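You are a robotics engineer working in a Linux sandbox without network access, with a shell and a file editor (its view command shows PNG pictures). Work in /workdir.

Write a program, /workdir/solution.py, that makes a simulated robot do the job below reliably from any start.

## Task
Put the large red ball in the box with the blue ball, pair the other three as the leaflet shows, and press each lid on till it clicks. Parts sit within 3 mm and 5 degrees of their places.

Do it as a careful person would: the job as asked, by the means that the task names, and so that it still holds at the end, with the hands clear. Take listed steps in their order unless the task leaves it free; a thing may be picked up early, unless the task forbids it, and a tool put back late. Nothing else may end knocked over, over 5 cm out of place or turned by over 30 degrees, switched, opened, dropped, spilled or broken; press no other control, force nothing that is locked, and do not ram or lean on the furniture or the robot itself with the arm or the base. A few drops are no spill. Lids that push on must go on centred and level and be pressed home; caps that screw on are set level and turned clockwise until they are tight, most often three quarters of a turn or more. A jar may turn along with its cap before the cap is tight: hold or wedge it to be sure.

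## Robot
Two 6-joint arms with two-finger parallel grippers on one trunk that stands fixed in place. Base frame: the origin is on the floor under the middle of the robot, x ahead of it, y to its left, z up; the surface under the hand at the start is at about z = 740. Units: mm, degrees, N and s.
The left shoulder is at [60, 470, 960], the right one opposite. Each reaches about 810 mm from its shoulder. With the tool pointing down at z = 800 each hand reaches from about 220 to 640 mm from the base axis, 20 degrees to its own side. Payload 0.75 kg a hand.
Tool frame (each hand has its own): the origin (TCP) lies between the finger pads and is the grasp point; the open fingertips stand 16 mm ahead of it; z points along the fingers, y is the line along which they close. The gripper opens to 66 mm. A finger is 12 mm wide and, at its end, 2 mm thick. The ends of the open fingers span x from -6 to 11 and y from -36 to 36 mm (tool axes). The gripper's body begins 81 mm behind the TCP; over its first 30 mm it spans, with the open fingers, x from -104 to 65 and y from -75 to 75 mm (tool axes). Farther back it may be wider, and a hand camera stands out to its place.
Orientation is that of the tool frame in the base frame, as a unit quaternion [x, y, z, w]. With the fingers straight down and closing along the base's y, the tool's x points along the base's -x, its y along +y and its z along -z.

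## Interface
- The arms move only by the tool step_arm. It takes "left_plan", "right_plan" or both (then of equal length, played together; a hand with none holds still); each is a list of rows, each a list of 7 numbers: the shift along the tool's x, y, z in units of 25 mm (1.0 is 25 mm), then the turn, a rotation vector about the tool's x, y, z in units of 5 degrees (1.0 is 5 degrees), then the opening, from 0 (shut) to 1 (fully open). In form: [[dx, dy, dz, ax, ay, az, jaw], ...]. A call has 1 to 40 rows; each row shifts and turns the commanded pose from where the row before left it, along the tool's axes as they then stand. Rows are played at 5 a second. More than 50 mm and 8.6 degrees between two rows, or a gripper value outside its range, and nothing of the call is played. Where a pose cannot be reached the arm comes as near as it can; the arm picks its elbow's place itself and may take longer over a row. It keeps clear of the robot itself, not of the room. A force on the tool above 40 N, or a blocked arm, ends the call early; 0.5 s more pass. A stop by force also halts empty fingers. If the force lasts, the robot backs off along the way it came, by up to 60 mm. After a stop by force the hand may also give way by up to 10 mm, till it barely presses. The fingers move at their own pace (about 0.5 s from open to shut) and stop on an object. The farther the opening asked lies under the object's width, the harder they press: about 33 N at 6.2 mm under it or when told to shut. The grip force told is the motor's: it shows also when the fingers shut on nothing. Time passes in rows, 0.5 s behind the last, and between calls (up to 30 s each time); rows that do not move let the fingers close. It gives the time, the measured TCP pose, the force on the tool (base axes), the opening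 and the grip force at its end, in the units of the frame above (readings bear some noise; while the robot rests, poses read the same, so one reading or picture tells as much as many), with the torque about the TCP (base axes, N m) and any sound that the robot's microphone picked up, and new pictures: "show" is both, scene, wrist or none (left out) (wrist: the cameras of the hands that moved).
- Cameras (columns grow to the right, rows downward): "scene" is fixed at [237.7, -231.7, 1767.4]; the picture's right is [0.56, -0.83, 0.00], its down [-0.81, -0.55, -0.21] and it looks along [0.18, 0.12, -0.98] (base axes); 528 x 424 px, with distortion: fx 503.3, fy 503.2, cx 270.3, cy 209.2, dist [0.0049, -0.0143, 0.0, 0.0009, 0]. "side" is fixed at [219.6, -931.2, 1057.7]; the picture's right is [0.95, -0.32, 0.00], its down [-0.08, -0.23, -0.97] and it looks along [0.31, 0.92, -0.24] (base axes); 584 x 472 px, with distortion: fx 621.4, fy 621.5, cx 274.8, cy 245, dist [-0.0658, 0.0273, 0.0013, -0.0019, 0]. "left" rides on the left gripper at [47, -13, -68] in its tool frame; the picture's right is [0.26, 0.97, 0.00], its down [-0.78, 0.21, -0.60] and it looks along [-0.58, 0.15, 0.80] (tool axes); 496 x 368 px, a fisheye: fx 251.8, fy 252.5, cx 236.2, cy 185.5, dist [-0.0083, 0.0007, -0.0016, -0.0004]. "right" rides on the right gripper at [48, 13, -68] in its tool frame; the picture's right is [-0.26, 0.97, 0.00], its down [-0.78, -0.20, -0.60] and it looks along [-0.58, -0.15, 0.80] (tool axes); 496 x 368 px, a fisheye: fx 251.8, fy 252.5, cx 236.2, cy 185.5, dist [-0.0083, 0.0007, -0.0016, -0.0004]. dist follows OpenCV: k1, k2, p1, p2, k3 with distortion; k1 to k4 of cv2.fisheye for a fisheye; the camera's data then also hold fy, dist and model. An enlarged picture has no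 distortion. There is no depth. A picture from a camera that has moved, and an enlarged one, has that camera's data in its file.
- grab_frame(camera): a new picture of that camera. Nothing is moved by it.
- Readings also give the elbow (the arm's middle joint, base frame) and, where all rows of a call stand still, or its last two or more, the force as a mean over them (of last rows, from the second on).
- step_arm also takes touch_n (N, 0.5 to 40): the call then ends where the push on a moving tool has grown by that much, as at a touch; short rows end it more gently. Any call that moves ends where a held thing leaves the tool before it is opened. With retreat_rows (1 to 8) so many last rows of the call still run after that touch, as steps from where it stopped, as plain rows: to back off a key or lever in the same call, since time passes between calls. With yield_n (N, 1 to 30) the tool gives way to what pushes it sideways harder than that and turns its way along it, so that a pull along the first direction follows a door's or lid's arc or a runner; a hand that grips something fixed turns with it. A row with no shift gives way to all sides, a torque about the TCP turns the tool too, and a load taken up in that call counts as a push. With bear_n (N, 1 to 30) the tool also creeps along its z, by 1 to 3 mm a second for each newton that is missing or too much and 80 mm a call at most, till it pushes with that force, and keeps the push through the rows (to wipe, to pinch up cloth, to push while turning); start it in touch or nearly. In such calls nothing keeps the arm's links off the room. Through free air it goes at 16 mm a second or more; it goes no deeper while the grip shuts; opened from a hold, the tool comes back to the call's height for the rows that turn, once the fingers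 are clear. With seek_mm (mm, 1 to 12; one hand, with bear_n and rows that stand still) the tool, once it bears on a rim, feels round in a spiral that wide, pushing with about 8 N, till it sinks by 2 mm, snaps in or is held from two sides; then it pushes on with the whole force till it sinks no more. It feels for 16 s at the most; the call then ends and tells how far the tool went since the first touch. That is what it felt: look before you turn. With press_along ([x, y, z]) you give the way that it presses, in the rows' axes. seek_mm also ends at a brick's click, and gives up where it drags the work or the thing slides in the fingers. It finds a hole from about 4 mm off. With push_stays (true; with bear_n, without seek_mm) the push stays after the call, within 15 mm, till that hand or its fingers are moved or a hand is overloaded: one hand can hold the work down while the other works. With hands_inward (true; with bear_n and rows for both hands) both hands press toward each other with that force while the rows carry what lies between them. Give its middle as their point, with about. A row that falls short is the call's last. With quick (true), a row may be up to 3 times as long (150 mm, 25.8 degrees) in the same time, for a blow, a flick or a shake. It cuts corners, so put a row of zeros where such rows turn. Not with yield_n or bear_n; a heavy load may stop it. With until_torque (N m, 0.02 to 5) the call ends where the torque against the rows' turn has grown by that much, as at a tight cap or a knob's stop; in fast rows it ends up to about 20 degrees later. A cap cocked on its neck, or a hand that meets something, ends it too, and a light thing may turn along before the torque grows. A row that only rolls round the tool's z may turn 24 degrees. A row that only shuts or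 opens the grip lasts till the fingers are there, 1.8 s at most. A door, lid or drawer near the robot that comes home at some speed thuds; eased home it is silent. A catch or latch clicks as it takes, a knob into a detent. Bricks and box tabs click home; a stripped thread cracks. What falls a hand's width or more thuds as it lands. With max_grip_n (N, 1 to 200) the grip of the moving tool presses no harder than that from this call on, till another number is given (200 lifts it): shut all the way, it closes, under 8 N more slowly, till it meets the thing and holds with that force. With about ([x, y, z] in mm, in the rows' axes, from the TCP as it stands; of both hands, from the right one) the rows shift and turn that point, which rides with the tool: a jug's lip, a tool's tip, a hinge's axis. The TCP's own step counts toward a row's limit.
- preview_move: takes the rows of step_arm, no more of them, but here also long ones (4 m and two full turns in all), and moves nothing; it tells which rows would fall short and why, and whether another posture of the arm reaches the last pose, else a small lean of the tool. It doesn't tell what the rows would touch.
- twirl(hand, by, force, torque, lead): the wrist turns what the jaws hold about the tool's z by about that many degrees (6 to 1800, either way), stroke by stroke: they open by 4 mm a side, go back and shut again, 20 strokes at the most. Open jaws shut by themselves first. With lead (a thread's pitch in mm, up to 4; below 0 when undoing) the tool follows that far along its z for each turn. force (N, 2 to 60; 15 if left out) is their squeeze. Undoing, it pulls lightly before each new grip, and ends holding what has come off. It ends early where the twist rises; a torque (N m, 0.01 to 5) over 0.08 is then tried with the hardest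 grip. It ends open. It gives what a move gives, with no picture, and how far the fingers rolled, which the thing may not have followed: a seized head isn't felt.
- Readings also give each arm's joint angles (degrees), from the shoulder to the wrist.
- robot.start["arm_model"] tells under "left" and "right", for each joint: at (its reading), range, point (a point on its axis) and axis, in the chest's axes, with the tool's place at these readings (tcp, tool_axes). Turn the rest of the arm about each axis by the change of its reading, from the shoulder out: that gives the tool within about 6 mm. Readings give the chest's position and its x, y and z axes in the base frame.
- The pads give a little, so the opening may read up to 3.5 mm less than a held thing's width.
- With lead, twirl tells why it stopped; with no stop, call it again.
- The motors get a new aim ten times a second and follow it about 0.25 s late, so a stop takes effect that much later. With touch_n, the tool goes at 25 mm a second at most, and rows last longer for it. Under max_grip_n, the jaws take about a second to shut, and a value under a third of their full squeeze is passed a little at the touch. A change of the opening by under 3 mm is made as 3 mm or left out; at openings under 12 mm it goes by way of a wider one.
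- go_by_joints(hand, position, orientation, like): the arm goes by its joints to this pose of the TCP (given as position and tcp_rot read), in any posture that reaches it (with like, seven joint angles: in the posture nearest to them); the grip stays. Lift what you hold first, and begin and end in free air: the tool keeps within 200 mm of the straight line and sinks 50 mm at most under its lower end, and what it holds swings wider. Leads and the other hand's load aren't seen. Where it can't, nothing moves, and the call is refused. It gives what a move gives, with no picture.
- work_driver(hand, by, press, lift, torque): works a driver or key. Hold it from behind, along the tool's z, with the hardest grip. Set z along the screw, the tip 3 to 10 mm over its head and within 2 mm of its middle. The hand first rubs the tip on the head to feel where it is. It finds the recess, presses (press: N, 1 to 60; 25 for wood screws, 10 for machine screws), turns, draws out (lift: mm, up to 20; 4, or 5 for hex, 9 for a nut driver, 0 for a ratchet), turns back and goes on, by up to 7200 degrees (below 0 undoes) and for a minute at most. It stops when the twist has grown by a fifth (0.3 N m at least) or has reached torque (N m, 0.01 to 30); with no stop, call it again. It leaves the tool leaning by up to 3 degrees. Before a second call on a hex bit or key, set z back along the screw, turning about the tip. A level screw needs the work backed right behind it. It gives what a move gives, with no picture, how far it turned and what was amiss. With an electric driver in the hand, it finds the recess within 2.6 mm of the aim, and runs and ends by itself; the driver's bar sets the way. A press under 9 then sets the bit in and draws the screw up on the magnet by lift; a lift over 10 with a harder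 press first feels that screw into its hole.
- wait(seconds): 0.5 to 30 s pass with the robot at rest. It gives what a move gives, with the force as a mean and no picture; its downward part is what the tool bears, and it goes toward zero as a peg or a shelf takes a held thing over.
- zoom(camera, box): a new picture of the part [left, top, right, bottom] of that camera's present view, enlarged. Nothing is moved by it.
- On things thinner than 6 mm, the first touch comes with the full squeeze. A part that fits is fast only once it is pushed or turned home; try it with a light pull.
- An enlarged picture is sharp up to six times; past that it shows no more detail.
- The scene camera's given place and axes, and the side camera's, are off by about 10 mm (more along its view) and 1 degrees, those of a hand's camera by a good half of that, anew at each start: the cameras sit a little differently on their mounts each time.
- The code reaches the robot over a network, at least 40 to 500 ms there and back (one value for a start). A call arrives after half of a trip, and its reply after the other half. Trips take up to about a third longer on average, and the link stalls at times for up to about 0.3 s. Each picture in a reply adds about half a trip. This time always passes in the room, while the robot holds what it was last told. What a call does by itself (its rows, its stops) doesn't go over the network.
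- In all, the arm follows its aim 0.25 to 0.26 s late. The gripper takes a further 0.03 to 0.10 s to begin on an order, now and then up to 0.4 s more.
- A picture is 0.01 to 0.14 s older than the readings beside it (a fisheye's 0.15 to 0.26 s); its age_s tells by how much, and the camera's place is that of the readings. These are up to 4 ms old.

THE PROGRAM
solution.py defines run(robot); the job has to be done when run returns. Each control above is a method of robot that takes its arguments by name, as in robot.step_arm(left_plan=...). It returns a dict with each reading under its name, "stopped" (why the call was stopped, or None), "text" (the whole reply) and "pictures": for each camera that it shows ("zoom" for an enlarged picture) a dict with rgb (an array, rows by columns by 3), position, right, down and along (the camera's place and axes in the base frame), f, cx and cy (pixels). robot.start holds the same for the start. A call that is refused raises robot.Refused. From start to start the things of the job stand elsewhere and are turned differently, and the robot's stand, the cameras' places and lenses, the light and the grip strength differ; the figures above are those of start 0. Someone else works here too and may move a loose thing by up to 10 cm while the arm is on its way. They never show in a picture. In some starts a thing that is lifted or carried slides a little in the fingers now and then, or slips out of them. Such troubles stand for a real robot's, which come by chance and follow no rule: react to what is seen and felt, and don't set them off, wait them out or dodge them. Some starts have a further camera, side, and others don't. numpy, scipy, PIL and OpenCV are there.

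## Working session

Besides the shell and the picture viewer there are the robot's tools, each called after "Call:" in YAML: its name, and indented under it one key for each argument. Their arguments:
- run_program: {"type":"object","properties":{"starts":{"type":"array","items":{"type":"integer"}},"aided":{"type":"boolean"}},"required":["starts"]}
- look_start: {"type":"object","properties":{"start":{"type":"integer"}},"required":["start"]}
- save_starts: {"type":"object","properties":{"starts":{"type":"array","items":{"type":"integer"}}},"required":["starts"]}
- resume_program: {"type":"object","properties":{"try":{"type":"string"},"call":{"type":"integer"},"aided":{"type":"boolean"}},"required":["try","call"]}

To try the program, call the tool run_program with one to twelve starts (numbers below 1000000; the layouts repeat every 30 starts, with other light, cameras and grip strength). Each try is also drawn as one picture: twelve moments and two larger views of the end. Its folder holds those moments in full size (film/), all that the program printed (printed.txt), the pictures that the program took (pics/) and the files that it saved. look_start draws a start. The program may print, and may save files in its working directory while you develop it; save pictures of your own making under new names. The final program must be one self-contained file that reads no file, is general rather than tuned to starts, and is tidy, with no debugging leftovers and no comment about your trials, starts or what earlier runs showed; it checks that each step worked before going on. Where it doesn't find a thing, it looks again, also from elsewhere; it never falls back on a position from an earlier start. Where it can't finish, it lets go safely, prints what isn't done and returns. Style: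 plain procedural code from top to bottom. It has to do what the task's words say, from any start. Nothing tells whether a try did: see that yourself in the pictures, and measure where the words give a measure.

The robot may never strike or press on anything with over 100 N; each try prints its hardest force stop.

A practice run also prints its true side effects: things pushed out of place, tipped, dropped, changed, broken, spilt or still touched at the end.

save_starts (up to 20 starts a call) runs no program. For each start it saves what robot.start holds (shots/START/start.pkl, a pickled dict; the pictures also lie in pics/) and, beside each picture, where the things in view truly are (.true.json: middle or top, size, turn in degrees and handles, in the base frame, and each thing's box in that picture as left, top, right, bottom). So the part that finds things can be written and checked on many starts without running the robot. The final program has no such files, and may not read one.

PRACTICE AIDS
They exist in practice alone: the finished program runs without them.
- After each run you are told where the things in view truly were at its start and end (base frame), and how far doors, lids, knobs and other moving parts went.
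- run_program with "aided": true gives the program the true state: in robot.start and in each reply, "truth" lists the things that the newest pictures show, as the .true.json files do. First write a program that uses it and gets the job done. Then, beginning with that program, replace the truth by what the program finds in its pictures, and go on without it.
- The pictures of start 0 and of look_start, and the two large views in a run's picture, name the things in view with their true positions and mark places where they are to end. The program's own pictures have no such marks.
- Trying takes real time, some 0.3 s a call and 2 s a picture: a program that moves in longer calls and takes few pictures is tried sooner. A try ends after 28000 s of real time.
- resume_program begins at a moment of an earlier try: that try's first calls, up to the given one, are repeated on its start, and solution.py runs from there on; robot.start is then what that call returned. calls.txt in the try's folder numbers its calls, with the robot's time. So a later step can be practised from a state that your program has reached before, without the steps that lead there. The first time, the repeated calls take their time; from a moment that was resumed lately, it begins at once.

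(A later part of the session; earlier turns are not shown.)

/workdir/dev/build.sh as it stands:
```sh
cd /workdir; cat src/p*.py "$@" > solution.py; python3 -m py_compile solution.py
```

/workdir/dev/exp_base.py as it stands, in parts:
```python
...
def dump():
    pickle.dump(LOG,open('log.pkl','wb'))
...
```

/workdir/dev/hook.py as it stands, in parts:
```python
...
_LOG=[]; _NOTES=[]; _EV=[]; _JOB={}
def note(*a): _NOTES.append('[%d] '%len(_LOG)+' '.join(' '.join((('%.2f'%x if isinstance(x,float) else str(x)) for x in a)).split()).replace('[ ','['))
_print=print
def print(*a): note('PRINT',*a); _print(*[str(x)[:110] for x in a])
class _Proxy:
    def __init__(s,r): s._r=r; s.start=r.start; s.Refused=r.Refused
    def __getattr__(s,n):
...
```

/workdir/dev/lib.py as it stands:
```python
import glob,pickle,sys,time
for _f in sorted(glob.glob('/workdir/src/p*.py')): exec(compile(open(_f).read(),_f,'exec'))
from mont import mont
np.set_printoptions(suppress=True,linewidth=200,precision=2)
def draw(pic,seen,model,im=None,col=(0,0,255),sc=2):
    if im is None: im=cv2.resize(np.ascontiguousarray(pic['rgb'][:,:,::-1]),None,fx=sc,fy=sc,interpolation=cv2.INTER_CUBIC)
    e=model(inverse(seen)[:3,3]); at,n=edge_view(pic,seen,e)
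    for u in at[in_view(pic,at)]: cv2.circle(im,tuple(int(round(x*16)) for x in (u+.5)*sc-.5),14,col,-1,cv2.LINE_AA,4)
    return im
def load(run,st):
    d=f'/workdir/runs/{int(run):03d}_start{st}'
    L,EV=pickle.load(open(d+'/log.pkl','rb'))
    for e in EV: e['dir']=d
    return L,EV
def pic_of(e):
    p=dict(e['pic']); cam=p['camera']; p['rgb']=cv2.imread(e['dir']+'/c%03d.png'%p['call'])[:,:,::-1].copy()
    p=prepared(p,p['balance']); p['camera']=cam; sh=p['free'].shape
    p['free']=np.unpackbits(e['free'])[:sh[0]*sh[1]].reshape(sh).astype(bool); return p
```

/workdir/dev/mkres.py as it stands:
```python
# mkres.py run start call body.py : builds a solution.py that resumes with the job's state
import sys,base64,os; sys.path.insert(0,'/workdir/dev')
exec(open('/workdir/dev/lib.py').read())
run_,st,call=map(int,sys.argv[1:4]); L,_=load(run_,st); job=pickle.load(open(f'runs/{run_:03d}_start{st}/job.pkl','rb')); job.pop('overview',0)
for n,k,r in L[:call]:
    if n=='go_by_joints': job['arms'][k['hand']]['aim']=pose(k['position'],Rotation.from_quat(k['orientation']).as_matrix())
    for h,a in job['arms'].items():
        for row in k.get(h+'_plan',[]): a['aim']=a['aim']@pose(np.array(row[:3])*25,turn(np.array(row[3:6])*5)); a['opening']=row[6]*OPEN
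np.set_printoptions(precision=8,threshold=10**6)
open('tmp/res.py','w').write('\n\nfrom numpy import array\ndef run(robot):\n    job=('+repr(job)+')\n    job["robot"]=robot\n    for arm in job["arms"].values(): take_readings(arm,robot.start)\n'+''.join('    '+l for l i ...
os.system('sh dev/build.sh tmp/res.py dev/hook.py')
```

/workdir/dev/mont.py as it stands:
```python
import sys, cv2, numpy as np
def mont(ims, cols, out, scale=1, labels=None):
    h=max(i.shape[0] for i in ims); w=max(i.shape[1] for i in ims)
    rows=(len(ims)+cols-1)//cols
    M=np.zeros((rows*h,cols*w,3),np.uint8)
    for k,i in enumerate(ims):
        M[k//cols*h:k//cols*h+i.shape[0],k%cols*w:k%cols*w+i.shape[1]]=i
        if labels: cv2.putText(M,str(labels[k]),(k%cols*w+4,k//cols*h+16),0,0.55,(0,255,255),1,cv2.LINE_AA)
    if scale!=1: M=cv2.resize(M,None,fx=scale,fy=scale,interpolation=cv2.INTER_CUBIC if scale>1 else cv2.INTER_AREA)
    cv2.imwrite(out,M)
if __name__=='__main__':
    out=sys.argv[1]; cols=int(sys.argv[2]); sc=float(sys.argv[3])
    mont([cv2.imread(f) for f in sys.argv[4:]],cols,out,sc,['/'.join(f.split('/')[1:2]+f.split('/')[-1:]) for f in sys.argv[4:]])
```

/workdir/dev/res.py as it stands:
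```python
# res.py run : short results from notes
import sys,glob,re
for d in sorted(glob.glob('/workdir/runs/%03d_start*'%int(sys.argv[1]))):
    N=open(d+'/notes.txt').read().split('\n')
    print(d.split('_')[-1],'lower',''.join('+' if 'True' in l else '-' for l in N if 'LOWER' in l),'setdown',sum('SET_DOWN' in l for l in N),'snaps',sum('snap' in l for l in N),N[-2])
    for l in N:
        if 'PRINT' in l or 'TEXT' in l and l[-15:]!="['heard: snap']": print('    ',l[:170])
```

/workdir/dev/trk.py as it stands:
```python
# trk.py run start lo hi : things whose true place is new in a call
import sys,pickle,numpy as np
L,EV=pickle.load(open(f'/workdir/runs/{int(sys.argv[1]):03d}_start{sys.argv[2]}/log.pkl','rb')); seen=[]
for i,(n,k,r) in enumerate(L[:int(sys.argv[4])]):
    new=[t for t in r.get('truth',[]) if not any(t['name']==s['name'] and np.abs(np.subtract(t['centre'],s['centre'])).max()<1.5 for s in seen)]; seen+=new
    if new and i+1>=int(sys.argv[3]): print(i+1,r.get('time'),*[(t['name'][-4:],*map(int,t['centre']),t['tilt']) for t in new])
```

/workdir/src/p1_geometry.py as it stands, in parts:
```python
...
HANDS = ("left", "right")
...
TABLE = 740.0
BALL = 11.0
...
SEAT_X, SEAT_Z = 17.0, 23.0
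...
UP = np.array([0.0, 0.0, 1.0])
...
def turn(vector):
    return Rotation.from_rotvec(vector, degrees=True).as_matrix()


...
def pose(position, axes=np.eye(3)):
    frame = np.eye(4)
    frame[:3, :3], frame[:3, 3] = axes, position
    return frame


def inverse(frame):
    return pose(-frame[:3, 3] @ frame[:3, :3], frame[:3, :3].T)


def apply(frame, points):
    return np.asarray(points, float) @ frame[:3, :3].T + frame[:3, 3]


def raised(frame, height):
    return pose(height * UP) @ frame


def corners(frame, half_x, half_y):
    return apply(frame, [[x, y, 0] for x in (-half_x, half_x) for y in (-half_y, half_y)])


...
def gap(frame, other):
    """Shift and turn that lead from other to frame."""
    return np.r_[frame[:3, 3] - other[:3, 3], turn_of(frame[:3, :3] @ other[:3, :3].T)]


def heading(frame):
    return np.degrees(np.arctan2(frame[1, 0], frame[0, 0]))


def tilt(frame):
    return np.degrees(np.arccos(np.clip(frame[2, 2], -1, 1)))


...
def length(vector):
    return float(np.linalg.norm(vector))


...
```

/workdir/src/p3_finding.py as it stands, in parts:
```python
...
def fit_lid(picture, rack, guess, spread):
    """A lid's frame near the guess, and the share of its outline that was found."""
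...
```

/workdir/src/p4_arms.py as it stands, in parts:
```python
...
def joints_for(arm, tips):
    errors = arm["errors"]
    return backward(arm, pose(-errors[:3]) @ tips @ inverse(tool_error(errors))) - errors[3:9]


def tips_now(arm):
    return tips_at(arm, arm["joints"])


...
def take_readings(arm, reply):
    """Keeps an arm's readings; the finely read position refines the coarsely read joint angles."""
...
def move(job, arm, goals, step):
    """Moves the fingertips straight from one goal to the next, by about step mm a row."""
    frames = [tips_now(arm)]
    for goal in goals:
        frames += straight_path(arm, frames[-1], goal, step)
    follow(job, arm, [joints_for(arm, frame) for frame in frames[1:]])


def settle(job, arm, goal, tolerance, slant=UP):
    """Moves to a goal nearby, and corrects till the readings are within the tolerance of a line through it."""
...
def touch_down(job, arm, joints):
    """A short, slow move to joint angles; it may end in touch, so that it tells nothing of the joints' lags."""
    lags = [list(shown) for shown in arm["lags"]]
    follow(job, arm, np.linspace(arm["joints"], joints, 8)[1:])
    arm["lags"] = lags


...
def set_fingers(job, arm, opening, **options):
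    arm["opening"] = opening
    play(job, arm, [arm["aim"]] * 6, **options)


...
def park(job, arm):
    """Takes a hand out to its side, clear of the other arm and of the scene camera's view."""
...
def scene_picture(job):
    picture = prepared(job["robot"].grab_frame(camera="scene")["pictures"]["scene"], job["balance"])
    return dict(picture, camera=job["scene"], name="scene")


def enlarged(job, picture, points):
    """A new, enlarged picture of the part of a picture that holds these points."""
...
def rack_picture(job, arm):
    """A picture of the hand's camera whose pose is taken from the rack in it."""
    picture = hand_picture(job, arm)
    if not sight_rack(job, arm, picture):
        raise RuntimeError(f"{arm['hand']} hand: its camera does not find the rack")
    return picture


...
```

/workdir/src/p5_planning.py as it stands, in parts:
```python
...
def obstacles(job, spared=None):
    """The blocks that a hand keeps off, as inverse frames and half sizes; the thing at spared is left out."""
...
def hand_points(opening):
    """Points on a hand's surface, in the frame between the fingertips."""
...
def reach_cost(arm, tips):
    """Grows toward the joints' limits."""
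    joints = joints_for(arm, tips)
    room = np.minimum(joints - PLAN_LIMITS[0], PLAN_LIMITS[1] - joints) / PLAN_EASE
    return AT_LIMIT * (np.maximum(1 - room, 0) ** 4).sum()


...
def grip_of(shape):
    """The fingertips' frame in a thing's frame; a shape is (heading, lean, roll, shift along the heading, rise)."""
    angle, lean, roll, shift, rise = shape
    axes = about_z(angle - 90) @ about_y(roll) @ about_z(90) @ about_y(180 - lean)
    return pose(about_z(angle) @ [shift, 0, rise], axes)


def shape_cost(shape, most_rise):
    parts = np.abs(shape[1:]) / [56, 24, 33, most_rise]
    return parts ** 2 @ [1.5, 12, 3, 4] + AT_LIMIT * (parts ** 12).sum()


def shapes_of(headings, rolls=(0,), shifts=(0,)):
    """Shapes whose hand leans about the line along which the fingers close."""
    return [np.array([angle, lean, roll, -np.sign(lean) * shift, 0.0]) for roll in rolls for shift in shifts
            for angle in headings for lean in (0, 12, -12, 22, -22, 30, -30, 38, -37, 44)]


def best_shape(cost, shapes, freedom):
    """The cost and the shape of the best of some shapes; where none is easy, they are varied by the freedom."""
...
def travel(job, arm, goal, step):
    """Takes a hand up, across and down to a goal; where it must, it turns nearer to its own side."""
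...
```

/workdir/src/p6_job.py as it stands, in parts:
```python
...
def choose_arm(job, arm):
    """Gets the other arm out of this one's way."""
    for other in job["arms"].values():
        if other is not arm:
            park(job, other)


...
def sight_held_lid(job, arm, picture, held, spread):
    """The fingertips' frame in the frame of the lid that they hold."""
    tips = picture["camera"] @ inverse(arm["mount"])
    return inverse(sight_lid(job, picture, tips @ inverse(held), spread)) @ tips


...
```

```bash
cd /workdir && cat > tmp/body.py <<'E'
job["covered"]=set(); job["lids"]=[]
def true(sx):
    T=_LOG[-1][2]['truth']
    return [np.array(t['centre'])-[535+17*sx,30,763] for t in T if abs(t['centre'][0]-535-17*sx)<12 and abs(t['centre'][1]-30)<25 and t['name']=='large ball']
def plan(arm,place):
    top=pose(place); blocks,points=obstacles(job),hand_points(0)
    cost,shape=best_shape(lambda one: reach_cost(arm,top@grip_of(one))+reach_cost(arm,raised(top,40)@grip_of(one))+2*shape_cost(one,1),shapes_of(range(0,360,15)),(10,5,0,0,0))
    return top@grip_of(shape)@pose([-4.9*np.sign(shape[1]),0,0]),shape
for hand in ("left","right"):
  arm=job["arms"][hand]; choose_arm(job,arm); set_fingers(job,arm,0)
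  for sx,tx,ty in [(1,0,0),(-1,0,0),(1,-3,4),(1,0,0),(-1,3,-4),(-1,0,0),(1,0,-5),(-1,0,5)]:
    seat=apply(job["rack"],[sx*17,120,SEAT_Z])
    top,shape=plan(arm,seat+BALL*UP)
    travel(job,arm,raised(top,25),25); rack_picture(job,arm)
    e=true(sx)[0]; ball=seat+job["rack"][:3,:3]@e; way=job["rack"][:3,:3]@([tx,ty,0]-e)
    top=pose(ball-seat-way/2)@top
    settle(job,arm,raised(top,5),1); t0=tips_now(arm)
    touch_down(job,arm,joints_for(arm,raised(top,-2.5))); a=true(sx); t1=tips_now(arm)
    touch_down(job,arm,joints_for(arm,pose(2*way)@raised(top,-2.5))); b=true(sx); t2=tips_now(arm)
    move(job,arm,[raised(tips_now(arm),25)],3)
    note('ROLL',hand,shape[:2],e[:2],(tx,ty),a,b,true(sx),*[gap(t,top)[:3] for t in (t0,t1,t2)])
E
python3 dev/mkres.py 28 15 141 tmp/body.py
```

```text
(no output)
```

Call:
resume_program:
  try: "028_start15"
  call: 141
  aided: true

```text
start 15: the program crashed; ended at 397 s after 11 calls; force stops 0; side effects: none; picture: runs/030_start15/film.png
truly, at the start (base frame, mm): sample box middle [535.0, 30.0, 759.0], turned -90.0 degrees; large ball middle [551.0, 30.0, 763.0], turned -90.0 degrees; sample box middle [535.0, -50.0, 759.0], turned -90.0 degrees; large ball middle [552.0, -50.0, 763.0], turned -90.0 degrees; sample box middle [535.0, -130.0, 759.0], turned -90.0 degrees; large ball middle [552.0, -130.0, 763.0], turned -90.0 degrees; sample box middle [535.0, -210.0, 759.0], turned -90.0 degrees; large ball middle [552.0, -210.0, 763.0], turned -90.0 degrees; large ball middle [308.0, -59.0, 751.0], turned 26.0 degrees; large ball middle [478.0, 229.0, 751.0], turned 56.0 degrees; large ball middle [641.0, 48.0, 751.0], turned 153.0 degrees; large ball middle [652.0, -96.0, 751.0], turned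 -40.0 degrees; box lid middle [397.0, -118.0, 749.0], turned -76.0 degrees; box lid middle [361.0, -219.0, 749.0], turned 165.0 degrees; box lid middle [453.0, -303.0, 749.0], turned -119.0 degrees; box lid middle [573.0, -335.0, 749.0], turned -131.0 degrees
truly, at the end (base frame, mm): sample box middle [535.0, 30.0, 759.0], turned -90.0 degrees; large ball middle [552.0, 30.0, 763.0], turned -92.0 degrees; sample box middle [535.0, -50.0, 759.0], turned -90.0 degrees; large ball middle [552.0, -50.0, 763.0], turned -90.0 degrees; sample box middle [535.0, -130.0, 759.0], turned -90.0 degrees; large ball middle [552.0, -130.0, 763.0], turned -90.0 degrees; sample box middle [535.0, -210.0, 759.0], turned -90.0 degrees; large ball middle [552.0, -210.0, 763.0], turned -90.0 degrees; large ball middle [516.0, 33.0, 763.0], turned -95.0 degrees; large ball middle [519.0, -50.0, 763.0], turned -148.0 degrees; large ball middle [518.0, -130.0, 763.0], turned 11.0 degrees; large ball middle [652.0, -96.0, 751.0], turned -40.0 degrees; box lid middle [397.0, -118.0, 749.0], turned -76.0 degrees; box lid middle [361.0, -219.0, 749.0], turned 165.0 degrees; box lid middle [453.0, -303.0, 749.0], turned -119.0 degrees; box lid middle [573.0, -335.0, 749.0], turned -131.0 degrees
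Traceback (most recent call last):
  File "solution.py", line 1994, in run
    try: _run(_Proxy(robot))
         ~~~~^^^^^^^^^^^^^^^
  File "solution.py", line 1927, in run
    travel(job,arm,raised(top,25),25); rack_picture(job,arm)
                                       ~~~~~~~~~~~~^^^^^^^^^
  File "solution.py", line 1000, in rack_picture
    raise RuntimeError(f"{arm['hand']} hand: its camera does not find the rack")
RuntimeError: left hand: its camera does not find the rack
```

```bash
cd /workdir && grep -E "ROLL|TEXT" runs/030_start15/notes.txt | cut -c1-190
```

```text
[9] ROLL left [120. -22.] [0. -6.] (0, 0) [([0., -6., 0.])] [([0., 0., 0.])] [([0., 0., 0.])] [0.2 0.7 4.7] [1.8 0. 0.7] [1.5 11.9 0.1]
```

```bash
cd /workdir && sed -i 's/; rack_picture(job,arm)$/; set_fingers(job,arm,50); sight_rack(job,arm,hand_picture(job,arm)); set_fingers(job,arm,0)/' tmp/body.py && cat >> tmp/body.py <<'E'
    if tx or ty:
      park(job,arm); enlarged(job,scene_picture(job),corners(job["rack"]@pose([0,120,SEAT_Z]),42,30))
E
python3 dev/mkres.py 28 15 141 tmp/body.py
```

```text
(no output)
```

Call:
resume_program:
  try: "028_start15"
  call: 141
  aided: true

```text
start 15: the program crashed; ended at 444 s after 29 calls; force stops 0; side effects: none; picture: runs/031_start15/film.png
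truly, at the start (base frame, mm): sample box middle [535.0, 30.0, 759.0], turned -90.0 degrees; large ball middle [551.0, 30.0, 763.0], turned -90.0 degrees; sample box middle [535.0, -50.0, 759.0], turned -90.0 degrees; large ball middle [552.0, -50.0, 763.0], turned -90.0 degrees; sample box middle [535.0, -130.0, 759.0], turned -90.0 degrees; large ball middle [552.0, -130.0, 763.0], turned -90.0 degrees; sample box middle [535.0, -210.0, 759.0], turned -90.0 degrees; large ball middle [552.0, -210.0, 763.0], turned -90.0 degrees; large ball middle [308.0, -59.0, 751.0], turned 26.0 degrees; large ball middle [478.0, 229.0, 751.0], turned 56.0 degrees; large ball middle [641.0, 48.0, 751.0], turned 153.0 degrees; large ball middle [652.0, -96.0, 751.0], turned -40.0 degrees; box lid middle [397.0, -118.0, 749.0], turned -76.0 degrees; box lid middle [361.0, -219.0, 749.0], turned 165.0 degrees; box lid middle [453.0, -303.0, 749.0], turned -119.0 degrees; box lid middle [573.0, -335.0, 749.0], turned -131.0 degrees
truly, at the end (base frame, mm): sample box middle [535.0, 30.0, 759.0], turned -90.0 degrees; large ball middle [552.0, 24.0, 763.0], turned -91.0 degrees; sample box middle [535.0, -50.0, 759.0], turned -90.0 degrees; large ball middle [552.0, -50.0, 763.0], turned -90.0 degrees; sample box middle [535.0, -130.0, 759.0], turned -90.0 degrees; large ball middle [552.0, -130.0, 763.0], turned -90.0 degrees; sample box middle [535.0, -210.0, 759.0], turned -90.0 degrees; large ball middle [552.0, -210.0, 763.0], turned -90.0 degrees; large ball middle [518.0, 30.0, 763.0], turned -99.0 degrees; large ball middle [519.0, -50.0, 763.0], turned -148.0 degrees; large ball middle [518.0, -130.0, 763.0], turned 11.0 degrees; large ball middle [652.0, -96.0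, 751.0], turned -40.0 degrees; box lid middle [397.0, -118.0, 749.0], turned -76.0 degrees; box lid middle [361.0, -219.0, 749.0], turned 165.0 degrees; box lid middle [453.0, -303.0, 749.0], turned -119.0 degrees; box lid middle [573.0, -335.0, 749.0], turned -131.0 degrees
Traceback (most recent call last):
  File "solution.py", line 1996, in run
    try: _run(_Proxy(robot))
         ~~~~^^^^^^^^^^^^^^^
  File "solution.py", line 1930, in run
    settle(job,arm,raised(top,5),1); t0=tips_now(arm)
    ~~~~~~^^^^^^^^^^^^^^^^^^^^^^^^^
  File "solution.py", line 1963, in g
    r=f(*a,**k)
  File "solution.py", line 885, in settle
    raise RuntimeError(f"{arm['hand']} hand: it does not get to its place")
RuntimeError: left hand: it does not get to its place
```

```bash
cd /workdir && grep -E "ROLL|TEXT" runs/031_start15/notes.txt | sed 's/, 0\.\])\]//g; s/\[(\[/|/g' | cut -c1-190
```

```text
[12] ROLL left [120. -22.] [0. -6.] (0, 0) |0., -6. |0., -6. |0., -6. [0.1 -0.4 3.5] [1.7 -1.1 2.8] [-0.3 12.5 -1.9]
[20] ROLL left [105. -22.] [-2. 3.] (0, 0) |-2., 3. |0., 0. |0., 0. [0.3 0.7 4. ] [0.9 0.5 1.2] [4.7 -6.8 0.9]
```

```bash
cd /workdir && cat runs/031_start15/notes.txt | cut -c1-150; python3 - <<'E'
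import pickle,numpy as np
L,EV=pickle.load(open('/workdir/runs/031_start15/log.pkl','rb'))
for c in list(range(7,13))+list(range(20,30)):
    n,k,r=L[c-1]
    print(c,n,r.get('time'),r.get('left_position'),r.get('left_gripper_width'),r.get('left_ft_force'),r.get('left_joint angles'))
E
```

```text
[5] sight True 0.70 577 [-0.9 0.9 -0.1 -0.1 -0.4 -0. ]
[9] settle 3 [0.1 -0.4 -1.5 -0.1 -0. -0. ]
[10] touch run went [1.6 -0.7 -0.7] miss [1.7 -1.1 5.3]
[11] touch run went [-2. 13.6 -4.7] miss [-0.2 0.5 0.6]
[12] ROLL left [120. -22.] [0. -6.] (0, 0) [([0., -6., 0.])] [([0., -6., 0.])] [([0., -6., 0.])] [0.1 -0.4 3.5] [1.7 -1.1 2.8] [-0.3 12.5 -1.9]
[15] sight True 0.72 397 [-0.3 0.4 0.3 -0.3 -0.2 -0. ]
[17] settle 1 [0.3 0.7 -1. 0.1 -0. -0.1]
[18] touch run went [0.5 -0.2 -2.8] miss [0.9 0.5 3.7]
[19] touch run went [3.8 -7.3 -0.3] miss [0.6 -0.8 3.4]
[20] ROLL left [105. -22.] [-2. 3.] (0, 0) [([-2., 3., 0.])] [([0., 0., 0.])] [([0., 0., 0.])] [0.3 0.7 4. ] [0.9 0.5 1.2] [4.7 -6.8 0.9]
[23] sight True 0.71 578 [-0.4 0.2 0.1 -0.1 -0.3 0. ]
[29] cpu 0.59
7 step_arm 386.8 [550.4, 25.1, 795.1] 0.0 [-3.1, 2.6, 0.4] [40.0, 64.2, 0.0, 36.7, 8.5, 58.4, 156.9]
8 step_arm 388.8 [549.9, 26.3, 790.1] 0.0 [-1.4, 1.1, -0.4] [40.0, 64.6, 0.0, 36.8, 8.4, 58.2, 156.9]
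9 step_arm 391.2 [550.5, 24.7, 791.7] 0.0 [-0.5, -0.5, -0.7] [40.1, 64.5, 0.0, 36.7, 8.5, 58.0, 156.9]
10 step_arm 394.1 [552.0, 24.0, 791.0] 0.0 [-4.3, 4.1, 0.2] [40.1, 64.9, 0.0, 36.1, 8.3, 57.8, 156.8]
11 step_arm 397.0 [549.9, 37.7, 786.3] 0.0 [-1.7, 1.7, -0.7] [39.2, 61.6, 0.0, 43.8, 9.2, 53.8, 155.2]
12 step_arm 400.9 [551.5, 37.0, 814.6] 0.0 [0.1, -0.1, 1.0] [39.2, 59.3, 0.0, 42.9, 8.7, 56.5, 155.7]
20 step_arm 422.9 [518.5, 32.5, 813.9] 0.0 [-1.1, 0.6, -0.1] [39.8, 55.5, 0.0, 50.3, 14.9, 56.3, 138.6]
21 step_arm 425.6 [550.4, 33.6, 815.6] 0.0 [-0.9, 0.7, -0.4] [39.4, 60.3, 0.0, 40.5, 8.6, 58.5, 156.3]
22 step_arm 428.1 [550.6, 33.6, 817.4] 50.3 [-3.9, 2.1, 0.2] [39.4, 60.3, 0.0, 40.2, 8.5, 58.8, 156.3]
23 grab_frame None None None None None
24 step_arm 430.4 [551.2, 32.2, 817.0] 0.0 [3.0, -1.3, -1.4] [39.4, 60.3, 0.0, 40.3, 8.8, 58.2, 156.3]
25 step_arm 435.5 [552.2, 22.3, 795.9] 0.0 [-3.6, 3.6, 0.0] [40.1, 65.6, 0.0, 33.7, 8.4, 59.9, 157.1]
26 step_arm 437.6 [553.7, 22.4, 796.5] 0.0 [-0.4, 0.3, 0.3] [40.1, 65.6, 0.0, 33.7, 8.1, 59.6, 157.4]
27 step_arm 439.9 [551.2, 23.7, 789.1] 0.0 [-1.0, 0.9, -0.5] [40.1, 65.7, 0.0, 34.9, 8.3, 58.9, 157.4]
28 step_arm 442.1 [553.2, 22.2, 794.2] 0.0 [3.7, -3.4, -0.2] [40.1, 65.7, 0.0, 34.0, 8.3, 59.3, 157.4]
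29 step_arm 444.3 [553.2, 22.5, 799.2] 0.0 [-4.3, 3.1, -0.4] [40.1, 65.2, 0.0, 34.0, 8.1, 59.6, 157.4]
```

```bash
cd /workdir && python3 - <<'E'
import glob,re,numpy as np
rows=[]
for d in sorted(glob.glob('runs/02[5-8]_start*')):
    q=None
    for l in open(d+'/notes.txt'):
        if 'PUT_LID' in l or 'PUT_BALL' in l: q=np.array(l.split('q [')[1].split(']')[0].split(),float); kind=l.split()[1]
        elif 'PRESS' in l or 'PICK' in l: q=None
        elif ' settle ' in l and q is not None and kind=='PUT_LID':
            m=np.array(l.split('[')[2].split(']')[0].split(),float); rows.append((q[2],int(l.split()[2]),q[1],q[4]))
rows=np.array(rows)
for lo,hi in((0,25),(25,30),(30,35),(35,42),(42,50),(50,60),(60,180)):
    s=rows[(rows[:,0]>=lo)&(rows[:,0]<hi)]; print(lo,hi,len(s),sorted(s[:,1].astype(int).tolist()))
E
grep -h SETUP runs/02[5-8]*/notes.txt | awk '{print $3,$4}' | tr '\n' ' '
```

```text
0 25 0 []
25 30 0 []
30 35 1 [12]
35 42 13 [0, 1, 1, 2, 2, 3, 3, 3, 4, 6, 6, 7, 11]
42 50 22 [1, 1, 1, 2, 2, 3, 3, 4, 5, 5, 5, 6, 7, 7, 9, 9, 9, 9, 12, 12, 13, 15]
50 60 16 [0, 3, 3, 5, 5, 5, 5, 5, 5, 5, 5, 7, 7, 7, 9, 10]
60 180 16 [1, 1, 1, 2, 3, 3, 4, 4, 5, 5, 6, 6, 6, 7, 8, 9]
[544.2 -83.2] [490.2 8.1] [492.1 -52.6] [481. 84.2] [530.3 32.4] [484.2 -99.3] [508.6 23.7] [489.6 -10.2] [437.8 -37.4] [544.2 -83.2] [489.2 126.8] [550.9 -22.1] [492.3 -37.7] [543.9 16.6] [413.1 16. [479.7 13.3] 
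```

```bash
cd /workdir && awk -F'[][]' '$2>=116 && $2<=172' runs/028_start11/notes.txt | grep -v " lid " | cut -c1-150; grep SETUP runs/028_start11/notes.txt; python3 - <<'E'
import json,glob,numpy as np
seen=set()
for s in range(90):
    T=[]
    for f in glob.glob(f'/workdir/shots/{s}/pics/*.true.json'):
        t=json.load(open(f)); T+=t if isinstance(t,list) else t.get('things',[])
    B=np.unique([t['centre'] for t in T if t['name']=='sample box'],axis=0); c=B.mean(0)
    for t in T:
        k=(s%30,t['name'],tuple(t['centre']))
        if k not in seen and (t['name']=='large ball' and t['centre'][2] not in(751,763) or t['name']=='box lid' and (t['centre'][2]!=749 or t['tilt'])):
            seen.add(k); print(s,t['name'],len(B),(np.array(t['centre'])-[*c[:2],740]).round(),end='; ')
E
```

```text
[117] ball white 0.91 [418. 81. 755.] [0.4 1.1 1.2]
[118] ball white 0.00 [376. 96. 755.] [-1.1 2.7 0. ]
[119] ball white 0.00 [379. -15. 755.] [-0.2 0.5 -0. ]
[119] SEEK white (([419., 83., 763.]), ([0.2, 0.5, 0. ]))
[121] ball pink 0.81 [434. 141. 755.] [1. 2.3 -1.9]
[122] ball pink 0.00 [282. 65. 755.] [0.6 0.2 0.2]
[123] ball pink 0.00 [280. 161. 755.] [0.9 -0.8 0.1]
[123] SEEK pink (([435., 144., 751.]), ([11.4, 301.2, -12. ]))
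[123] PICK_BALL left pink [435. 144. 746.] [0. 0.] q [-42. 55. 71. 1. 53. -134.]
[128] ball pink 0.88 [435. 144. 751.] [-1.4 6.8 -5. ]
[131] ball pink 0.00 [433. 150. 746.] [0.4 1.7 1. ]
[131] PRINT Trying again: the pink ball is not where it was
[134] ball pink 0.82 [435. 142. 755.] [-0.2 1.1 -1.5]
[135] ball pink 0.00 [282. 65. 755.] [0.6 0.2 0.2]
[136] ball pink 0.00 [281. 114. 755.] [1.7 0.1 -0.2]
[136] SEEK pink (([435., 144., 751.]), ([11.4, 301.2, -12. ]))
[136] PICK_BALL left pink [435. 144. 746.] [0. 0.] q [-42. 55. 71. 1. 53. -134.]
[140] ball pink 0.84 [435. 144. 751.] [-1.7 9. -8.4]
[143] ball pink 0.83 [433. 153. 743.] [-0.2 2.1 0.8]
[148] settle 5 [0.5 -0.2 1.5 -0. -0.2 -0.1]
[149] ball pink 0.85 [433. 155. 743.] [-1. -2. 0.7]
[153] settle 4 [0.5 0.7 0.6 0. 0. -0.1]
[154] ball pink 0.00 [432. 153. 744.] [0.4 0.2 0.5]
[154] PRINT Trying again: the pink ball is not where it was
[157] ball pink 0.81 [434. 141. 755.] [1. 2.3 -1.9]
[158] ball pink 0.00 [282. 65. 755.] [0.7 0.2 0.2]
[159] ball pink 0.00 [281. 114. 755.] [1.7 0.2 -0.2]
[159] SEEK pink (([435., 144., 751.]), ([11.4, 301.2, -12. ]))
[159] PICK_BALL left pink [435. 144. 746.] [0. 0.] q [-42. 55. 71. 1. 53. -134.]
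[163] ball pink 0.86 [435. 144. 751.] [-0.6 7.1 -6. ]
[166] ball pink 0.83 [434. 151. 745.] [-1.3 0.6 2.9]
[168] settle 2 [-0.7 0.1 -0.8 -0. 0.1 0.1]
[169] ball pink 0.82 [433. 151. 748.] [0.2 0.2 -0.5]
[171] TEXT ['stopped in row 10 (left hand): the force on the tool passed its limit at 44 N (the readings are from after the stop); the commanded pose 
[171] PRINT Trying again: left arm: stopped in row 10 (left hand): the force on the tool passed its limit at 44 N (the readings are from after the sto
[34] SETUP [437.8 -37.4] 1.11 {'blue': 2, 'green': 1, 'orange': 0, 'black': 3} [571. -41.]
0 large ball 4 [-69. 153.  19.]; 4 large ball 4 [-111.   64.   17.]; 4 large ball 4 [-142.  183.   17.]; 7 large ball 4 [-158.    5.   17.]; 8 large ball 4 [-104.  130.   17.]; 8 large ball 4 [-124.  179.   17.]; 11 large ball 4 [  1. 181.  17.]; 12 large ball 4 [-73.  41.  19.]; 12 large ball 4 [-202.  129.   17.]; 14 large ball 4 [-142.  102.   17.]; 18 large ball 4 [-67. 155.  19.]; 19 large ball 4 [-156.  106.   17.]; 21 large ball 4 [-206.   45.   17.]; 22 large ball 4 [-159.  135.   17.]; 23 large ball 4 [-220.  165.   17.]; 25 large ball 4 [-74.  76.  19.]; 25 large ball 4 [-167.  209.   19.]; 27 large ball 4 [-72. -52.  19.]; 28 large ball 4 [-160.  184.   17.]; 29 large ball 4 [-72.  82.  19.]; 
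```

```bash
cd /workdir && python3 dev/show.py 28 11 2 1.6 128 131 143 149; python3 dev/trk.py 28 11 120 235
```

```text
(no output)
```

View /workdir/tmp/m.png

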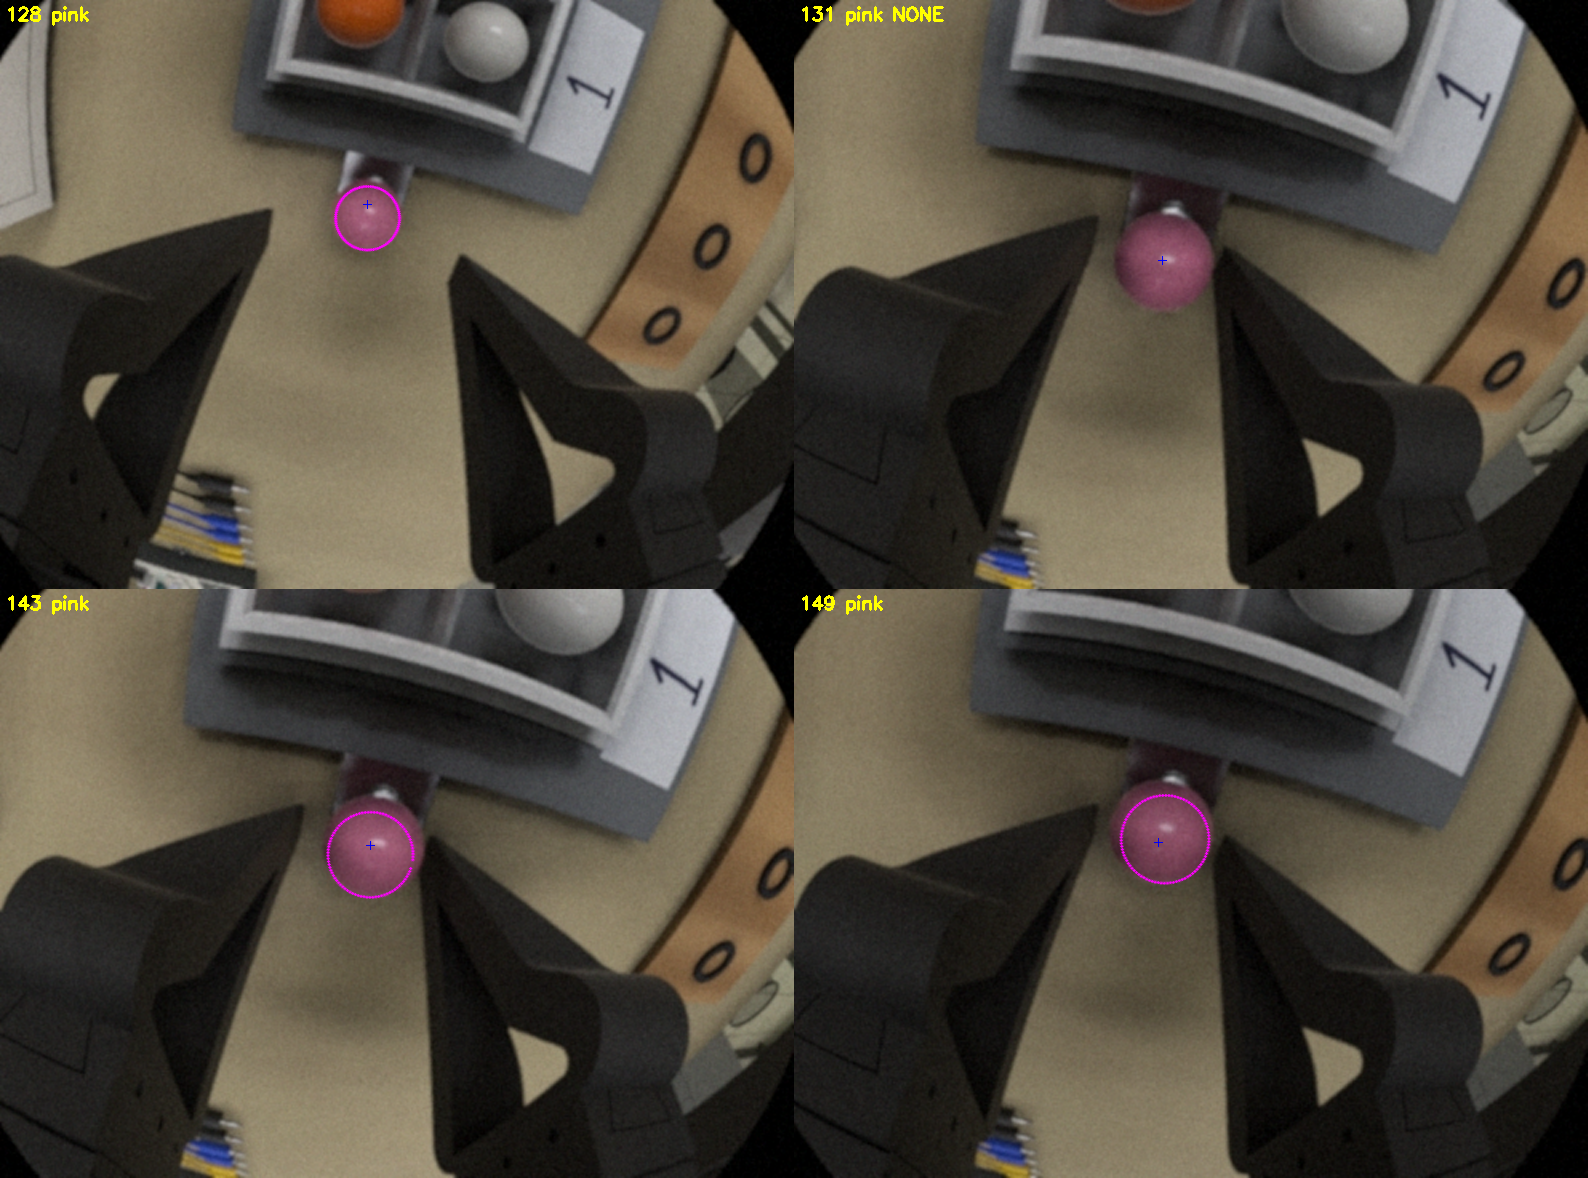

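```bash
cd /workdir && for p in "2 166" "6 152" "7 218" "9 169" "10 312"; do set -- $p; echo "== $1"; awk -F'[][]' -v c=$2 '$2>=c-8 && $2<=c' runs/028_start$1/notes.txt | grep -E "PICK_LID" | cut -c1-70;  python3 dev/trk.py 28 $1 $(($2-6)) $(($2+1)); done
```

```text
== 2
[162] PICK_LID left [373. 30. 749.] [-0. 0.] q [-55. 63. 53. -3. 62. -
164 416.8 (' lid', 334, 52, 749, 0)
== 6
[148] PICK_LID right [350. -212. 749.] [-2. -1.] q [40. 46. 89. 4. 58.
150 370.5 (' lid', 283, -234, 749, 0)
== 7
[214] PICK_LID right [465. -224. 749.] [-1. -2.] q [36. 55. 70. -9. 62
216 569.0 (' lid', 386, -244, 749, 0)
== 9
[165] PICK_LID right [279. -244. 749.] [-1. -4.] q [51. 43. 99. -13. 5
168 432.6 (' lid', 355, -244, 749, 0)
== 10
[308] PICK_LID left [372. -21. 749.] [-0. -2.] q [-54. 61. 60. -8. 51.
310 793.8 (' lid', 300, -53, 749, 0)
```

```bash
cd /workdir && cat > tmp/held.py <<'E'
import sys; sys.path.insert(0,'/workdir/dev')
exec(open('/workdir/dev/lib.py').read())
R={}
for d in sorted(glob.glob('/workdir/runs/02[78]_start*'))[int(sys.argv[1])::2]:
    run_,st=d.split('/')[-1].split('_start'); L,EV=load(run_,st); job=pickle.load(open(d+'/job.pkl','rb'))
    bx=[t['centre'] for l in L[:30] for t in l[2].get('truth',[]) if t['name']=='sample box']; c=np.unique(bx,axis=0).mean(0); M=job['rack']@pose([-c[0],-c[1],-TABLE])
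    F=[e for e in EV if e['kind']=='fit' and e['by']=='fit_lid' and e['pic'].get('name') in HANDS]
    def tips(arm,call):
        while 'left_position' not in L[call-1][2]: call-=1
        take_readings(arm,L[call-1][2]); return tips_now(arm)
    for i,e in enumerate(F):
        if e['spread'][1]!=1 or i+1>=len(F) or F[i+1]['spread'][1]!=0.3: continue
        arm=job['arms'][e['pic']['name']]; t=F[i-1]
        lid=tips(arm,t['n'])@arm['mount']@t['fit']['seen']; g=tips(arm,e['n']-2)
        geo=inverse(lid)@g
        # centred between the fingers and square to them
        ax=geo[:3,1]*np.sign(geo[1,1]); geo=pose(geo[:3,3]*[1,0,1],turn(np.degrees(np.cross(ax,[0,1,0])))@geo[:3,:3])
        p=pic_of(e); H={'pick':inverse(arm['mount']@e['fit']['seen']),'geo':geo}
        for k,s in dict(tight=(1,1,.3,.3,.1,.3),mid=(1,1,1,.5,.2,.5),mid2=(1,1,1,.5,.5,.5)).items(): H[k]=sight_held_lid(job,arm,p,geo,s)
        for o in F[i+1:i+3]:
            if o['spread'][1]!=0.3: break
            q=pic_of(o); T=q['camera']@inverse(arm['mount']); H['rack']=inverse(arm['mount']@o['fit']['seen'])
            H['racktight']=inverse(fit_lid(q,job['rack'],T@inverse(H['mid']),(1,.1,.1,.05,.05,.1))[0])@T
            tr=min([x for x in L[o['pic']['call']-1][2]['truth'] if x['name']=='box lid'],key=lambda x:length(apply(M,x['centre'])-T[:3,3]))
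            for k,h in H.items():
                l=T@inverse(h); R.setdefault(k,[]).append(np.r_[l[:3,3]-apply(M,tr['centre']),tilt(l)-tr['tilt'],(heading(inverse(job['rack'])@l)-tr['yaw'])%180-90,int(st),o['n']])
pickle.dump(R,open(f'/workdir/tmp/held{sys.argv[1]}.pkl','wb'))
E
(python3 tmp/held.py 0 & python3 tmp/held.py 1; wait); python3 - <<'E'
import pickle,numpy as np
np.set_printoptions(suppress=True,precision=2,linewidth=150)
A,B=[pickle.load(open(f'/workdir/tmp/held{i}.pkl','rb')) for i in(0,1)]
for k in A:
    v=np.array(A[k]+B[k]); print(k.ljust(10),len(v),'rms',np.sqrt((v[:,:5]**2).mean(0)),'mean',v[:,:5].mean(0),'max',np.abs(v[:,:5]).max(0))
v=np.array(A['mid']+B['mid']); print(v[np.abs(v[:,:2]).max(1)>1.1])
E
```

```text
pick       122 rms [0.9  0.45 2.34 0.94 0.21] mean [-0.08 -0.17 -0.18 -0.23 -0.01] max [3.4  1.98 8.21 4.67 0.58]
geo        122 rms [0.98 0.45 2.4  0.92 0.27] mean [-0.21 -0.15 -0.42  0.04 -0.  ] max [3.12 2.09 8.08 4.87 0.89]
tight      122 rms [0.88 0.44 2.32 0.9  0.21] mean [-0.08 -0.17 -0.18 -0.03 -0.02] max [3.2  1.95 8.16 4.89 0.66]
mid        122 rms [0.88 0.44 2.31 0.9  0.22] mean [-0.08 -0.17 -0.16 -0.11 -0.02] max [3.27 1.95 8.19 4.94 0.66]
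mid2       122 rms [0.89 0.44 2.33 0.93 0.22] mean [-0.08 -0.17 -0.18 -0.14 -0.02] max [3.35 1.95 8.19 4.93 0.66]
rack       122 rms [0.82 0.44 1.23 0.98 0.3 ] mean [-0.07 -0.14 -1.03  0.04 -0.01] max [3.49 1.99 3.58 6.23 1.09]
racktight  122 rms [0.89 0.46 2.29 0.9  0.22] mean [-0.29 -0.15 -0.16 -0.11 -0.01] max [2.82 1.98 8.19 4.94 0.69]
[[  1.28   0.75  -0.47   0.16   0.03   1.   159.  ]
 [  1.43   0.49  -0.5    0.05   0.17   1.   161.  ]
 [  3.27  -0.08  -0.43  -1.23  -0.3    1.   218.  ]
 [  3.2   -0.54  -0.67  -1.64  -0.38   1.   220.  ]
 [  1.99   0.47  -1.76  -0.49  -0.02  11.   252.  ]
 [  2.11   0.52  -1.36  -0.96   0.06  11.   254.  ]
 [ -2.75  -1.16  -3.31  -0.18   0.19  11.   333.  ]
 [ -2.71  -0.02  -2.6    0.41  -0.11  11.   335.  ]
 [ -2.09   0.09  -2.25  -0.79  -0.08   2.   183.  ]
 [ -1.68   0.37  -1.64   0.    -0.07   2.   185.  ]
 [  1.23   0.18  -0.76   0.63   0.3    8.   158.  ]
 [ -1.52  -0.24  -1.52  -0.53   0.08  16.   344.  ]
 [ -2.24  -0.12  -1.53  -1.72   0.09  20.   231.  ]
 [ -1.5   -0.62  -1.63   1.13  -0.1   20.   233.  ]
 [  2.09  -0.16  -1.23  -0.08   0.06  15.   215.  ]
 [  1.94  -0.56  -1.49  -0.84   0.07  15.   217.  ]
 [ -1.43  -1.95  -1.25  -0.29  -0.66   9.   186.  ]]
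```

```bash
cd /workdir && python3 - <<'E'
import pickle,numpy as np
np.set_printoptions(suppress=True,precision=1,linewidth=150)
A,B=[pickle.load(open(f'/workdir/tmp/held{i}.pkl','rb')) for i in(0,1)]
v=np.array(A['mid']+B['mid']); w=np.array(A['rack']+B['rack'])
m=(np.abs(v[:,:2]).max(1)>1.3)|(np.abs(v[:,2])>2.6)|(np.abs(w[:,:2]).max(1)>1.3)|(np.abs(v[:,3])>2)
print(np.c_[v[m][:,5:],v[m][:,:4],w[m][:,:4]])
E
python3 dev/show.py 28 1 2 1.6 211 214 218 220
```

```text
[[ 26.  201.   -0.1   0.2   2.7  -1.9  -0.3   0.1  -0.8  -1. ]
 [ 26.  203.   -0.2  -0.7   2.7  -0.1  -0.3  -1.   -1.1  -0.3]
 [  1.  161.    1.4   0.5  -0.5   0.    1.6   0.6  -0.9  -0.4]
 [  1.  218.    3.3  -0.1  -0.4  -1.2   3.4   0.1  -2.1  -0.5]
 [  1.  220.    3.2  -0.5  -0.7  -1.6   3.5  -0.3  -2.2  -3.6]
 [ 11.  252.    2.    0.5  -1.8  -0.5   2.    0.5  -2.1  -0.1]
 [ 11.  254.    2.1   0.5  -1.4  -1.    2.2   0.5  -1.3  -0.8]
 [ 11.  294.   -0.2   0.6   3.6   0.9  -0.2   0.5  -0.9   2.2]
 [ 11.  296.   -0.2  -0.3   3.6  -0.4  -0.4  -0.2  -1.2  -1.6]
 [ 11.  333.   -2.8  -1.2  -3.3  -0.2  -2.5  -1.2  -3.6  -0. ]
 [ 11.  335.   -2.7  -0.   -2.6   0.4  -1.8  -0.2  -3.    0.9]
 [  2.  183.   -2.1   0.1  -2.3  -0.8  -1.7   0.2  -2.3  -0.2]
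 [  2.  185.   -1.7   0.4  -1.6   0.   -1.3   0.5  -1.6  -0.5]
 [  2.  312.    0.3  -0.1  -0.8   3.1   0.3  -0.3  -0.9   0.7]
 [  2.  314.    0.4  -0.7  -1.1   3.    0.   -0.9  -0.7  -0.1]
 [  6.  168.   -0.6   0.1   8.2   0.   -0.3   0.1  -0.3   2.3]
 [  6.  170.   -0.1  -0.9   8.1   0.3  -0.4  -0.9  -1.3   1.4]
 [  6.  243.    0.2  -0.    3.1  -2.    0.2   0.4  -1.4  -0.3]
 [  6.  245.   -0.   -0.5   3.    0.1   0.3  -0.2  -1.7  -0. ]
 [  6.  299.   -0.1  -0.8   6.   -0.6   0.   -0.8  -1.1   0.2]
 [  6.  301.   -0.8  -0.3   6.2  -0.1  -0.6  -0.3  -0.8  -0.3]
 [ 16.  244.   -0.4   0.1   7.5  -4.9  -0.9   0.1  -1.5  -1.1]
 [ 16.  246.   -0.1   0.3   8.1   3.    0.2   0.4  -0.7  -0.3]
 [ 16.  344.   -1.5  -0.2  -1.5  -0.5  -1.4  -0.1  -1.7  -0.2]
 [ 20.  231.   -2.2  -0.1  -1.5  -1.7  -1.5   0.1  -1.7   0.1]
 [ 20.  233.   -1.5  -0.6  -1.6   1.1  -1.3  -0.4  -2.    0.4]
 [ 20.  271.    0.1  -0.4   3.1  -0.8   0.2  -0.3  -0.8   1. ]
 [ 15.  215.    2.1  -0.2  -1.2  -0.1   1.4  -0.   -0.8  -0.3]
 [ 15.  217.    1.9  -0.6  -1.5  -0.8   0.9  -0.4  -1.1  -0. ]
 [  7.  345.    0.1  -0.5   7.   -1.7   0.2  -0.2  -0.9   0.3]
 [  7.  347.   -0.1  -0.3   6.9   0.9   0.1  -0.1  -1.3  -0.7]
 [  9.  186.   -1.4  -2.   -1.2  -0.3  -1.4  -2.   -1.5  -0. ]][ WARN:0@0.222] global loadsave.cpp:275 findDecoder imread_('/workdir/runs/028_start1/c211.png'): can't open/read file: check file path/integrity
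Traceback (most recent call last):
  File "/workdir/dev/show.py", line 7, in <module>
    im=cv2.resize(cv2.imread(d+'/c%03d.png'%c),None,fx=sc,fy=sc,interpolation=cv2.INTER_CUBIC); txt=str(c)
cv2.error: OpenCV(4.12.0) /io/opencv/modules/imgproc/src/resize.cpp:4208: error: (-215:Assertion failed) !ssize.empty() in function 'resize'
```

```bash
cd /workdir && awk -F'[][]' '$2>=204 && $2<=232' runs/028_start1/notes.txt | cut -c1-120;  awk -F'[][]' '$2>=319 && $2<=336' runs/028_start11/notes.txt | cut -c1-120; python3 dev/show.py 28 1 2 1.7 218 159; cp tmp/m.png tmp/m1.png;  python3 dev/show.py 28 11 2 1.7 333 252; python3 -c "
import cv2,numpy as np
cv2.imwrite('tmp/m.png',np.vstack([cv2.imread('tmp/m1.png'),cv2.imread('tmp/m.png')]))"
```

```text
[207] lid 0.71 [311. -13. 747.] [1. -0.7 -2.6 0.2 0.4 -0.4]
[210] lid 0.52 [312. -13. 748.] [0.6 0. 1. 0.1 0.2 0. ]
[211] settle 1 [-0.6 0.9 -0.2 0.3 0.2 -0.2]
[213] grip 47.30 29.10
[214] lid 0.61 [311. -14. 771.] [1.3 0.2 -0.5 1. 1.1 0.4]
[214] PUT_LID left 0 [506. 143. 772.] [0. -0.] q [-38. 63. 49. 1. 70. -36.]
[218] sight True 0.57 500 [-0.1 0.2 -0.5 -0.1 0.6 -0.1]
[218] lid 0.51 [508. 143. 787.] [0. 0. -1.6 0. 0.9 0.3]
[218] box [-0.1 -0.1 0. ] 0.28
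[220] sight True 0.60 501 [0.2 0. -0.4 -0.2 0.5 0. ]
[220] lid 0.58 [510. 142. 786.] [0.1 0.1 0.1 -0.1 0.5 0.1]
[220] box [-0.1 0. 0. ] 0.36
[221] settle 1 [-0.4 0.2 -0.3 0. 0.2 -0. ]
[222] touch lower_lid went [-2.3 1.5 -6.8] miss [-0.3 -0.1 0.8]
[223] touch lower_lid went [1.9 -0.7 -0.3] miss [0.5 0. 3. ]
[224] touch lower_lid went [0.6 -0. -0.9] miss [1.1 -0. 2.2]
[225] touch lower_lid went [-0.2 -0.3 -0. ] miss [0.9 -0.3 2.2]
[225] LOWER True [0.9 -0.3 3.2]
[227] PRESS 0
[228] sight True 0.59 573 [0.5 -0. 0.2 -0. 0.6 -0.2]
[231] settle 2 [0.1 -1.4 0.2 -0.2 -0.1 -0.1]
[232] touch press_lid went [0.1 1.6 -9.1] miss [0.1 0.2 2.1]
[323] lid 0.58 [296. -64. 749.] [-1. 1.6 -0.6 -0. -0. -0.4]
[326] lid 0.55 [296. -63. 749.] [-0.5 0.1 0.2 -0.2 -0.2 0.1]
[326] settle 0 [-1.1 0.9 -0.9 0.5 0.2 -0. ]
[328] grip 47.10 26.00
[329] lid 0.54 [296. -63. 771.] [0.8 -0.2 0. -0.4 -2.2 0.2]
[329] PUT_LID left 0 [435. 83. 771.] [-0. 0.] q [-47. 61. 53. -1. 66. 131.]
[333] sight True 0.42 703 [0.2 -1. -1.1 -0.2 0.2 0.2]
[333] lid 0.46 [436. 81. 788.] [0.5 -0.1 0. -0. 1.8 -0.2]
[333] box [0.1 0.3 -0.1] 0.43
[335] sight True 0.38 702 [-0.6 -0. -1.4 -0.4 0.2 0.3]
[335] lid 0.50 [436. 83. 783.] [0.7 -0.1 -0.1 -0.1 0.9 0.3]
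[335] box [0.2 1.3 -0.2] 0.29
```

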